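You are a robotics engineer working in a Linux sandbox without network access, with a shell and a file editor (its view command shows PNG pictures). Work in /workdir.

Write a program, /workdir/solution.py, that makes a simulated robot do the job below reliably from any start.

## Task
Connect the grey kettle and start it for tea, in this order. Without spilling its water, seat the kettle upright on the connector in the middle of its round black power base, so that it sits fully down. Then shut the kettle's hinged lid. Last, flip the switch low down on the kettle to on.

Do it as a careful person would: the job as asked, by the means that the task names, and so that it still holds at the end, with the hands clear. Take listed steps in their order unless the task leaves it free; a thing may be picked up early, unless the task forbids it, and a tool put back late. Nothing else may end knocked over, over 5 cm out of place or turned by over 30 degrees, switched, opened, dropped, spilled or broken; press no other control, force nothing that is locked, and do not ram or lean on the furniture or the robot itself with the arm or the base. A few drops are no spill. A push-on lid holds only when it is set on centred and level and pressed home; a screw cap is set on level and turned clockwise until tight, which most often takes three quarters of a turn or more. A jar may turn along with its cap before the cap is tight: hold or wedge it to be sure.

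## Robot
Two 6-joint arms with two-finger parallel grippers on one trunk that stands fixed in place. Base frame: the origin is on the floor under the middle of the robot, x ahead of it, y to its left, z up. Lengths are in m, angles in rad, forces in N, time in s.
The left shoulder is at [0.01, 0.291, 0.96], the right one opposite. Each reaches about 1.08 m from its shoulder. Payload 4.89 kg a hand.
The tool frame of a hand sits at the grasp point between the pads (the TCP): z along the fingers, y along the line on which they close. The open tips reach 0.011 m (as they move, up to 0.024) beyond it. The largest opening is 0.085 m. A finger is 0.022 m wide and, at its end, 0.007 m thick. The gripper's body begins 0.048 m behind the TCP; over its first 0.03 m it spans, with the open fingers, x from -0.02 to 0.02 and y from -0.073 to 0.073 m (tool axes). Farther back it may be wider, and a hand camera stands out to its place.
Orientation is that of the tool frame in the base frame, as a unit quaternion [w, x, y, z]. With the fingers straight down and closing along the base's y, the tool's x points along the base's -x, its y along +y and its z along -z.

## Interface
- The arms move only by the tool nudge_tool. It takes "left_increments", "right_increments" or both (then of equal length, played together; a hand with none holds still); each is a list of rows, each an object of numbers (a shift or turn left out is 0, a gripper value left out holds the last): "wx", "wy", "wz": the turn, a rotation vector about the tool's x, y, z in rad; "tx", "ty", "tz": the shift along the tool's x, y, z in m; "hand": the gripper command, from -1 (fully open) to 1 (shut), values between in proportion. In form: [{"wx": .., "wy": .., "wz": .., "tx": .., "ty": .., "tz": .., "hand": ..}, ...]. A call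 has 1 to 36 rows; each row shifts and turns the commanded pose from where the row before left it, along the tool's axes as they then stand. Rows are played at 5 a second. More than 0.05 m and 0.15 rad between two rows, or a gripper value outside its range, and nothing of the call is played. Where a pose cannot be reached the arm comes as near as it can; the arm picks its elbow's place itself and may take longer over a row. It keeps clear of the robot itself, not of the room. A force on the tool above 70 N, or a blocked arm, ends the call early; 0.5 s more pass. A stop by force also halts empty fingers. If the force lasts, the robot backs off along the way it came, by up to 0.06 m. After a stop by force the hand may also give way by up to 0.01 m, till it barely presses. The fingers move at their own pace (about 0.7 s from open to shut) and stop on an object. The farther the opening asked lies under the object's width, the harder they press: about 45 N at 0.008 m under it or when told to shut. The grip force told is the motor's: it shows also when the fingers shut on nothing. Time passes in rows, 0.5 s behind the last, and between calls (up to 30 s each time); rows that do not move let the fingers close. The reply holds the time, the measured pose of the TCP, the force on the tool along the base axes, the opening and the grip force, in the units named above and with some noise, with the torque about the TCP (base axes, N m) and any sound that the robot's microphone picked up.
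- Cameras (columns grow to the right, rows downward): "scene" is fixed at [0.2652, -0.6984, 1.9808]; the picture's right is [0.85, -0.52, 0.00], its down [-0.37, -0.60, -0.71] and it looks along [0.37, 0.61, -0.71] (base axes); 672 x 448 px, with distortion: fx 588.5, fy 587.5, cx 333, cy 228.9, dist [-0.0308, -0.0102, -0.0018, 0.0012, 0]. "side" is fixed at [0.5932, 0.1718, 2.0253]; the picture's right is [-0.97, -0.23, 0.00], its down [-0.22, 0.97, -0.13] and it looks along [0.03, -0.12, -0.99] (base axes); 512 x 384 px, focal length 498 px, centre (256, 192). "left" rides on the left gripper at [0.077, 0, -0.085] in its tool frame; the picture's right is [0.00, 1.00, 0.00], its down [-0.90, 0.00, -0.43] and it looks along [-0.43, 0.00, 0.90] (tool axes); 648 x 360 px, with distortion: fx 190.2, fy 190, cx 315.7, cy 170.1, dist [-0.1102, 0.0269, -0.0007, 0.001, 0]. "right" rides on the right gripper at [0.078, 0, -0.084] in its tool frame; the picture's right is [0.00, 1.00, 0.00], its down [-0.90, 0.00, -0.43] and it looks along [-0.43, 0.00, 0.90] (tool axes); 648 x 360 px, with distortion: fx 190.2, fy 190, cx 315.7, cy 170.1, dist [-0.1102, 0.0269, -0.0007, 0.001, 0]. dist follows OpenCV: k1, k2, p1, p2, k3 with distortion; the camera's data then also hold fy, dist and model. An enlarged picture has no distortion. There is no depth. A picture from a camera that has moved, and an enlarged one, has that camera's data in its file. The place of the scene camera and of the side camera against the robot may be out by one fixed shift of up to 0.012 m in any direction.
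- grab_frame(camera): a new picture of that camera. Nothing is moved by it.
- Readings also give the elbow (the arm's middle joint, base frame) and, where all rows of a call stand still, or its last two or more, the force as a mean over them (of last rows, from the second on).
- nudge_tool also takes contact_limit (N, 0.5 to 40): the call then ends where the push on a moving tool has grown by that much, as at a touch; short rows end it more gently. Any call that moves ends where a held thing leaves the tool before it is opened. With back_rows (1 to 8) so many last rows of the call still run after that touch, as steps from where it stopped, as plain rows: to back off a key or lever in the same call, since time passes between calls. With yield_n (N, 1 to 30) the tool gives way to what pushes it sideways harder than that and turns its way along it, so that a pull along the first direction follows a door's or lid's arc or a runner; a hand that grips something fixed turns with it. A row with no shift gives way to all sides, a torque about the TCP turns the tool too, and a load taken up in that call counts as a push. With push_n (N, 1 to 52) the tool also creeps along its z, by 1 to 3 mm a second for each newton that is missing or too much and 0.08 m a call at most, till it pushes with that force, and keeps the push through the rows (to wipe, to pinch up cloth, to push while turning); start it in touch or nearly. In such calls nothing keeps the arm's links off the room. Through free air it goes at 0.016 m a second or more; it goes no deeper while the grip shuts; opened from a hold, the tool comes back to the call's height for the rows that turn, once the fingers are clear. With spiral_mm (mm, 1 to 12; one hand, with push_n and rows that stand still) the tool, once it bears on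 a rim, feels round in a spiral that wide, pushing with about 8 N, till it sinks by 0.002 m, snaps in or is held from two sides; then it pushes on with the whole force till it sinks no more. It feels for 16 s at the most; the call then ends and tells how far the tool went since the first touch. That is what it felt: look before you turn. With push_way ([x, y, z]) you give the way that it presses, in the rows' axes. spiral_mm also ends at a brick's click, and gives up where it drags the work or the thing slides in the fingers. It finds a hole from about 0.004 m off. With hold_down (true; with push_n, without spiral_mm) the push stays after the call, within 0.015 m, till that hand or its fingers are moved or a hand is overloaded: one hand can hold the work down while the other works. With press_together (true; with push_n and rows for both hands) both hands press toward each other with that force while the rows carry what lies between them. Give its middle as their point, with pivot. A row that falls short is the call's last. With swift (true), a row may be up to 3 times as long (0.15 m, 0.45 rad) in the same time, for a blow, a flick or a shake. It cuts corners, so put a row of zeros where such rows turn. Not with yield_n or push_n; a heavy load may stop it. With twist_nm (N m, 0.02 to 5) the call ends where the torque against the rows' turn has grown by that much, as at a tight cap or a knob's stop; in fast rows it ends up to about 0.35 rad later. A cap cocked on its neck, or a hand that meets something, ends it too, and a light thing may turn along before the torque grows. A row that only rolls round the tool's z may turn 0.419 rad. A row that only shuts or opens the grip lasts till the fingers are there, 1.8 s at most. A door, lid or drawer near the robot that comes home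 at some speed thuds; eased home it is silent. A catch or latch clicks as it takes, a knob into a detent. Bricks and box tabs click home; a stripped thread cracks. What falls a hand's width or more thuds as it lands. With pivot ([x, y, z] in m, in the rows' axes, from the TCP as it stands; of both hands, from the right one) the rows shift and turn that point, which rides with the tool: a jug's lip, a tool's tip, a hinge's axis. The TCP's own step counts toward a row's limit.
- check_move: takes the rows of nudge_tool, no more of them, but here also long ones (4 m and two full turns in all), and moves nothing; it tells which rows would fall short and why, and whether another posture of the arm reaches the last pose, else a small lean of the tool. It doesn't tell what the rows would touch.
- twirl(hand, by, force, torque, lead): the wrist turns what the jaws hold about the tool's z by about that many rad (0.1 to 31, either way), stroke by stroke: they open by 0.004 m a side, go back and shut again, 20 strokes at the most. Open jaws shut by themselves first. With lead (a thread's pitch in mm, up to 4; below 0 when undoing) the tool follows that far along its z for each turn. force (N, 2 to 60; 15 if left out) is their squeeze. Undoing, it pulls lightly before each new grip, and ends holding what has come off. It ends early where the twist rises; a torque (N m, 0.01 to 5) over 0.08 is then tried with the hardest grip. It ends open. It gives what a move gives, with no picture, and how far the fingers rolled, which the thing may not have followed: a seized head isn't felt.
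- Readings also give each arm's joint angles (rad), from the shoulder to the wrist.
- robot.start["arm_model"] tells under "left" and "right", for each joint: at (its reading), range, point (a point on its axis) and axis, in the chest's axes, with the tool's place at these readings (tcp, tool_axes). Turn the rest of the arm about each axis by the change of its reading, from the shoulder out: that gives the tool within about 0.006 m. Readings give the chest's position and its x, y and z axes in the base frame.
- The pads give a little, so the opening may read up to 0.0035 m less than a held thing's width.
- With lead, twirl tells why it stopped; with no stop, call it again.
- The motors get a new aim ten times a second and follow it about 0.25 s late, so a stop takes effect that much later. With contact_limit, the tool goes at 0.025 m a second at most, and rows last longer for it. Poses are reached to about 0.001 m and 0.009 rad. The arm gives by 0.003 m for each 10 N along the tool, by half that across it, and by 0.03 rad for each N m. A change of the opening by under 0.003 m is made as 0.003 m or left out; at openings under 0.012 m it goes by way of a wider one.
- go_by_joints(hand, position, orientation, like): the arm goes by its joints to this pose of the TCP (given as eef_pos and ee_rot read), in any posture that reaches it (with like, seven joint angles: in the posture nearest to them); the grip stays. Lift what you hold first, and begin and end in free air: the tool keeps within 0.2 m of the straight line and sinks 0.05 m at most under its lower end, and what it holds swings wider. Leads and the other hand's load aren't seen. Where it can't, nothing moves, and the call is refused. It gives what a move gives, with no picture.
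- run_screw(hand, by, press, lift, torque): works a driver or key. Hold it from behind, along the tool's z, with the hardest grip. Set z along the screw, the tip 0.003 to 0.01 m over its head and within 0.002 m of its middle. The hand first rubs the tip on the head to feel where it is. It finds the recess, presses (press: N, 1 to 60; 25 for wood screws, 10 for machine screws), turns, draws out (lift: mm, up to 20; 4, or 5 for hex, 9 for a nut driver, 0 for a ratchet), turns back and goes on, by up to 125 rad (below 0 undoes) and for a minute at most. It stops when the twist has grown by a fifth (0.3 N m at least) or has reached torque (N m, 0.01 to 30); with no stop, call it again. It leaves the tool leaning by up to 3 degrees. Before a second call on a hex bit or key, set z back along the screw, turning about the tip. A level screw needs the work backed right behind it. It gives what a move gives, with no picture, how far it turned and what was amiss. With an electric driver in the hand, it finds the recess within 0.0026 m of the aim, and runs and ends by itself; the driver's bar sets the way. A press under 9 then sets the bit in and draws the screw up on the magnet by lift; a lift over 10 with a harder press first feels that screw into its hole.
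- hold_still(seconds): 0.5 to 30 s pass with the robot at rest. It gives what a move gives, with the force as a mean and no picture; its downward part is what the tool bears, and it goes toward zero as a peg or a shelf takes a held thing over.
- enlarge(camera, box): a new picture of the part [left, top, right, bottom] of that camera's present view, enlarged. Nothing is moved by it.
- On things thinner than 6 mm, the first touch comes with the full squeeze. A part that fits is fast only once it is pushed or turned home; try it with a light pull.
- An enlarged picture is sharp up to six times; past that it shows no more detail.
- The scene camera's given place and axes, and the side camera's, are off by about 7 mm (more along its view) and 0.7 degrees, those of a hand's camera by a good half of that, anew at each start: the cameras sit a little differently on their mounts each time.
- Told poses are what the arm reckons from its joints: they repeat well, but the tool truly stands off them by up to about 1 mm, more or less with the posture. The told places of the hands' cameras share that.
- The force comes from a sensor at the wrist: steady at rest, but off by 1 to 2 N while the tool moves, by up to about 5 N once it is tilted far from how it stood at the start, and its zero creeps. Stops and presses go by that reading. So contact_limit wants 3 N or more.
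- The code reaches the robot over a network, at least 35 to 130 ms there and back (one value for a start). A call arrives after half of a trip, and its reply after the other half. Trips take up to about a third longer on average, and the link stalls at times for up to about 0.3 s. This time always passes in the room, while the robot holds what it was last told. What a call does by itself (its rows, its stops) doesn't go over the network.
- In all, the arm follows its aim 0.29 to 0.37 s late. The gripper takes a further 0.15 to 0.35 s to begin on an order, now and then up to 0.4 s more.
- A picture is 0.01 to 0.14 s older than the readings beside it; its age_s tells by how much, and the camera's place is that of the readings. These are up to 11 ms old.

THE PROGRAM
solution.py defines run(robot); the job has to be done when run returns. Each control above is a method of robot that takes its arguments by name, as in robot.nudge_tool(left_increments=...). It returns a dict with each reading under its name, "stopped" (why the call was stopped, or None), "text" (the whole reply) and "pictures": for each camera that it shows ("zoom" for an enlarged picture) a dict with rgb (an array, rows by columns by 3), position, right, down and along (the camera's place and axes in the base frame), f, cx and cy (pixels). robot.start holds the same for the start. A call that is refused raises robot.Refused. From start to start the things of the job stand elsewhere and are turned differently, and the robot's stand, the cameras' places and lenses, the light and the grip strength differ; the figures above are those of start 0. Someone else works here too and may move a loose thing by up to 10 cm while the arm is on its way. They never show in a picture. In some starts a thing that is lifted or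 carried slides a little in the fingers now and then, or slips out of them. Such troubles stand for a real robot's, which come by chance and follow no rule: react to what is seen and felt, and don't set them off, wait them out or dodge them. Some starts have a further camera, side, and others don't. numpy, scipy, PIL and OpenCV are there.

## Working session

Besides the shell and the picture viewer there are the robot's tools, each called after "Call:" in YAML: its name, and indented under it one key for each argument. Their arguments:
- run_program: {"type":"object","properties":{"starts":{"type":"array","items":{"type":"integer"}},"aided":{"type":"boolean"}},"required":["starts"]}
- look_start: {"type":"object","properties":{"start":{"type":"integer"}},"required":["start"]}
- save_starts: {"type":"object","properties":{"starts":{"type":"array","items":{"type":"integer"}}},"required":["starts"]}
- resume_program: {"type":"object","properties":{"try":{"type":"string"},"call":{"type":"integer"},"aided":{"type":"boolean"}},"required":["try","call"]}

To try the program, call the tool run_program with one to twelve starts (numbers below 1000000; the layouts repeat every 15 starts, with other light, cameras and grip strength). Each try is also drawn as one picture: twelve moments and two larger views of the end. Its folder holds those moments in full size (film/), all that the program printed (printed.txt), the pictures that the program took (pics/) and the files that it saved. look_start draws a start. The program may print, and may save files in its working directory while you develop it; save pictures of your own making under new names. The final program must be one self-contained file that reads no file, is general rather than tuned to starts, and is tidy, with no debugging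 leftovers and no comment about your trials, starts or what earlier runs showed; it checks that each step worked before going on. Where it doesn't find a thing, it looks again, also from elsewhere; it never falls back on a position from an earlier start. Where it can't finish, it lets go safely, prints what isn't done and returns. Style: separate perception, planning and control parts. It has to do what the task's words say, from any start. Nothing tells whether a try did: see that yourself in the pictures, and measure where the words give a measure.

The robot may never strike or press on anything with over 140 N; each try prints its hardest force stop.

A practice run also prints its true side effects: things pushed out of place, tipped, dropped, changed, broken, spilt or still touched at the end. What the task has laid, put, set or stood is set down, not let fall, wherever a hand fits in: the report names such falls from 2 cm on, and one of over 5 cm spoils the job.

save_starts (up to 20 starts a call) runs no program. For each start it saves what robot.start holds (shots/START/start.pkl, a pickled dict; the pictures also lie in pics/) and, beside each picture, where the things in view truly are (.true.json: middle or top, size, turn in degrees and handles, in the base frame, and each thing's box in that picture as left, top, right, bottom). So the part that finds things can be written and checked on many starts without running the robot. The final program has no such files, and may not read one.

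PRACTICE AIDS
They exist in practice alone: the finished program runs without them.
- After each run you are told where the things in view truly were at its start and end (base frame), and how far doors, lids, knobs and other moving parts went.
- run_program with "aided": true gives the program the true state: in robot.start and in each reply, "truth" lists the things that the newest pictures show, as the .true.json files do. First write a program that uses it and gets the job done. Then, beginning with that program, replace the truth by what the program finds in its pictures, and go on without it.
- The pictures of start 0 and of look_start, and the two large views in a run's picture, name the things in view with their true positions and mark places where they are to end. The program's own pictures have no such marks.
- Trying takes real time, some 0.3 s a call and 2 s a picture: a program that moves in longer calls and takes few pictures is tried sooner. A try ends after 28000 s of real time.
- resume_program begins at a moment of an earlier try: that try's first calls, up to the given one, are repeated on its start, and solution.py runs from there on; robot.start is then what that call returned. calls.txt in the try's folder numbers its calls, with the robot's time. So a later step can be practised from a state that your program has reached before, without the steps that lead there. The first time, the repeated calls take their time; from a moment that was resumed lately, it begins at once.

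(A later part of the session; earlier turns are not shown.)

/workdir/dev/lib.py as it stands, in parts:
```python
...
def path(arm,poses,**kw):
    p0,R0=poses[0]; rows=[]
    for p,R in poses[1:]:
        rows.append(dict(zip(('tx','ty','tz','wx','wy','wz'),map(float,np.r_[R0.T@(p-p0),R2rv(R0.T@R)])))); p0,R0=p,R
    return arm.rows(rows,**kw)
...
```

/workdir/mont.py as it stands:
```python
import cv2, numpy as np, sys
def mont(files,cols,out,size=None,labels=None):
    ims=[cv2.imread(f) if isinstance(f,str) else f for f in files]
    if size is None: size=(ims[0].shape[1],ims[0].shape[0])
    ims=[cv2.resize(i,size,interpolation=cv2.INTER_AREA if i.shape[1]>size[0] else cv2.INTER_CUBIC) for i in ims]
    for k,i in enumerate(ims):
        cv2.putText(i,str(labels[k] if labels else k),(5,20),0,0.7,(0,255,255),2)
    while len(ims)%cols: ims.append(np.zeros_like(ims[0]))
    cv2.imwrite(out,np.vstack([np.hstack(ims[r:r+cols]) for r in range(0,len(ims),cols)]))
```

```bash
cd /workdir; sed -n 400,600p src/e_job.py; python3 -c "
from mont import mont
import glob,os
fs=sorted(glob.glob('runs/045_start345/pics/*_zoom.png'))[-15:]
mont(fs,5,'view/s345.png',(380,300),[os.path.basename(f)[:3] for f in fs])
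"
```

```text
            if not self.reach.can_hook(self.kettle):
                self.turn_kettle()
                return False
            self.carry_to_base()
        self.inspect()
        if is_seated(self.kettle, self.base):
            return True
        self.carry_off_base()
        return False

    def shut_lid(self, force):
        """Nudge the open lid over so that it falls, then press its knob till the catch takes."""
        arm, clicks = self.left, self.left.clicks
        arm.grip(0.0)
        self.find_again_if_lost()
        tilt = self.reach.least_tilt(lambda tilt: touching(knob_top(self.kettle) + 0.03 * UP, 0.0, tilt), rad(52))
        if self.kettle[LID] > rad(20):
            knob, outward = knob_top(self.kettle), unit(self.kettle[YAW])
            before = touching(knob + 0.03 * outward, 0.0, tilt)
            arm.move(before)
            arm.move(shifted(before, -0.075 * outward), touch=12)
            arm.rest(1.5)
            arm.move(shifted(before, 0.03 * UP))
            self.inspect()
        if self.kettle[LID] < rad(20):
            knob = touching(knob_top(self.kettle), 0.0, tilt)
            arm.move(shifted(knob, 0.05 * UP), shifted(knob, 0.008 * UP))
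            arm.move(shifted(knob, -0.018 * UP), speed=0.007, touch=force)
            arm.move(shifted(knob, 0.05 * UP), speed=0.1)
            self.inspect()
        clicked = arm.clicks > clicks
        return lid_is_shut(self.kettle, clicked) and (clicked or force == max(LID_FORCES))

    def switch_on(self, force):
        """Press the paddle down and look for its lamp."""
        arm = self.left
        self.find_again_if_lost()
        above, paddle = self.reach.switching(self.kettle)
        if arm.move(above, shifted(paddle, 0.05 * UP), shifted(paddle, 0.012 * UP), speed=0.15):
            arm.move(shifted(paddle, -(0.008 + 0.0002 * force) * UP), speed=0.01, touch=force)
        arm.withdraw(shifted(paddle, 0.05 * UP), above)
        return any(lamp_is_lit(view, self.kettle) for view in self.inspect())

    def clear_hands(self):
        """Let go of the kettle, if it is still held, and take the left hand up and away."""
        arm = self.left
        if self.held is not None:
            self.set_down()
        if not arm.flipped:
            arm.grip(CLEAR_OF_HANDLE)
            arm.withdraw(shifted(arm.pose, max(TRAVEL_HEIGHT - arm.pose[0][Z], 0.0) * UP))
            arm.swing(POINTING, 0.0)


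def attempt(tries):
    """Run the tries in turn till one reports success."""
    for one_try in tries:
        try:
            if one_try():
                return True
        except Setback as setback:
            print("Setback:", setback)
    return False


def run(robot):
    job = Job(robot)
    steps = [("seat the kettle on its base", [job.seat_kettle] * 12),
             ("shut the lid", [lambda force=force: job.shut_lid(force) for force in LID_FORCES]),
             ("switch the kettle on", [lambda force=force: job.switch_on(force) for force in SWITCH_FORCES])]
    try:
        try:
            while steps and attempt(steps[0][1]):
                steps.pop(0)
        except Exception as trouble:  # whatever it was, the kettle is still to be set down safely
            print("Giving up:", repr(trouble))
        job.clear_hands()
    except (Stuck, robot.Refused) as trouble:
        print("The hand is not clear:", trouble)
    print("Not done: " + "; ".join(name for name, _ in steps) if steps else "The kettle is seated, shut and on.")
```

View /workdir/view/s345.png

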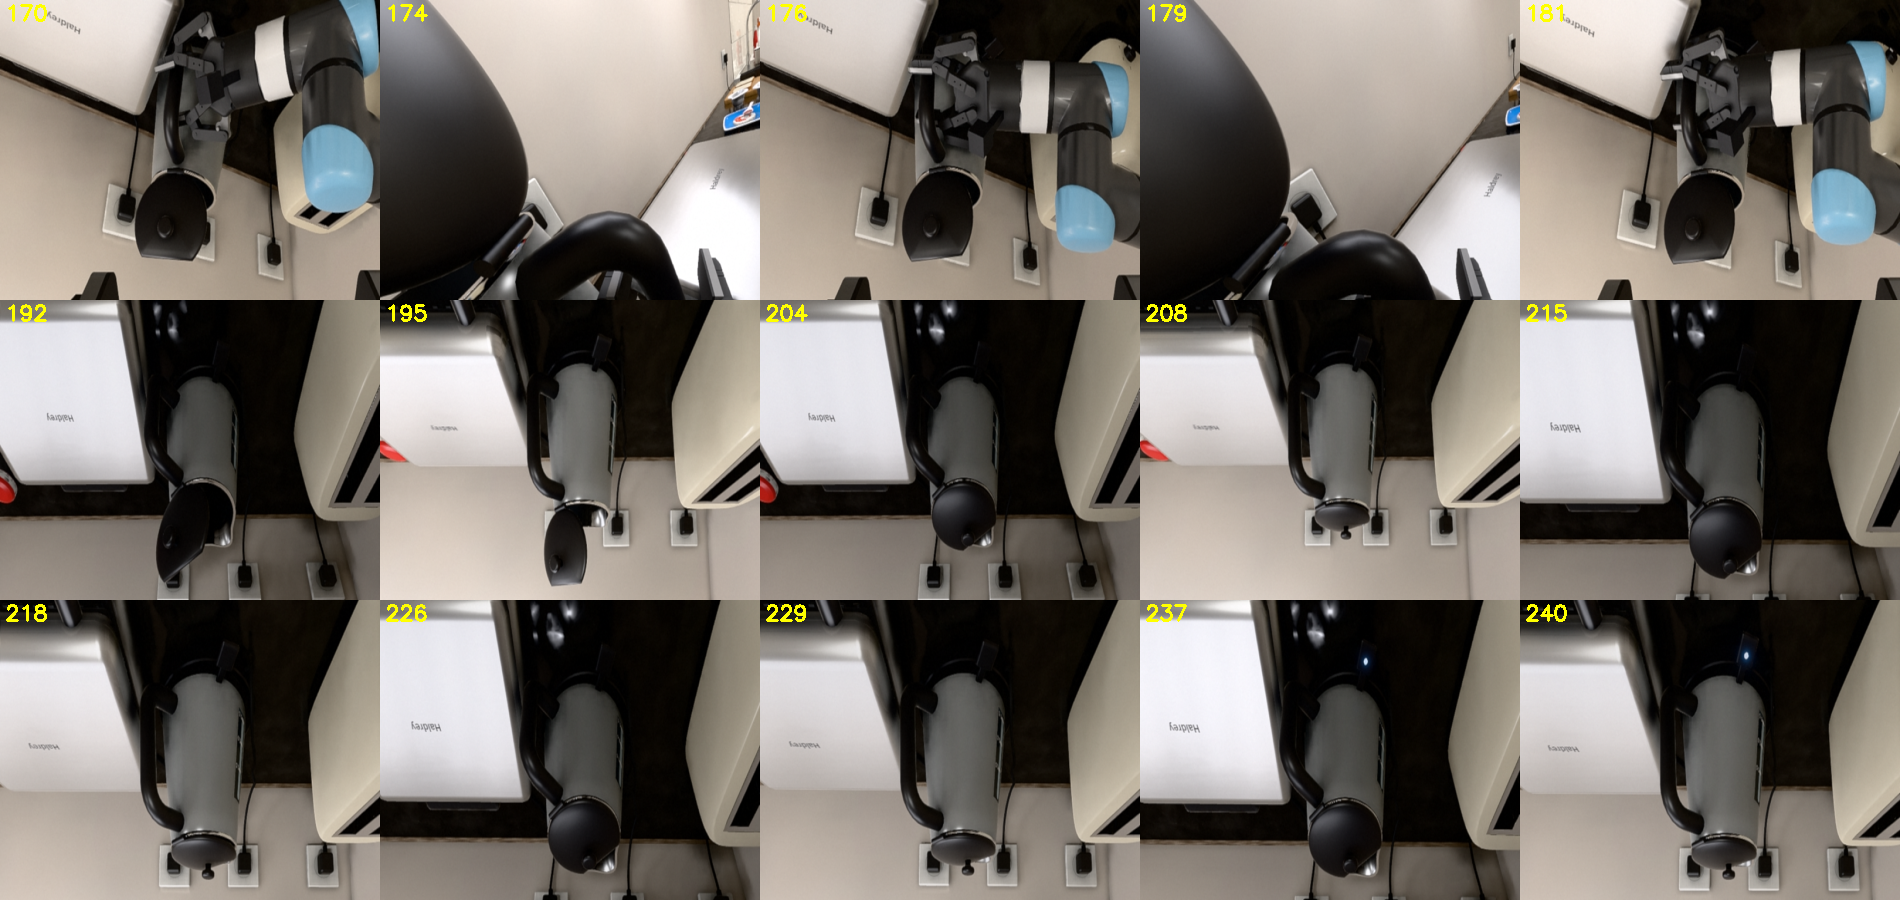

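```bash
cd /workdir; md5sum solution.py runs/043_*/solution.py runs/045_*/solution.py | awk '{print $1}' | sort | uniq -c; python3 -m py_compile solution.py && echo compiles; grep -nE "open\(|pickle|imwrite|np\.load|truth" solution.py; cat runs/043_*/printed.txt runs/045_*/printed.txt | sort | uniq -c; ls runs | tail -30
```

```text
     25 66d94c6485613ced8da2caec2ac4c734
compiles
      1 Setback: the kettle did not go down into the base
     24 The kettle is seated, shut and on.
042_start182
042_start187
042_start188
042_start189
042_start190
043_start312
043_start313
043_start314
043_start315
043_start316
043_start317
043_start318
043_start319
043_start320
043_start321
043_start322
043_start323
044_start315
045_start1001
045_start1002
045_start324
045_start325
045_start326
045_start330
045_start337
045_start340
045_start345
045_start352
045_start355
045_start358
```

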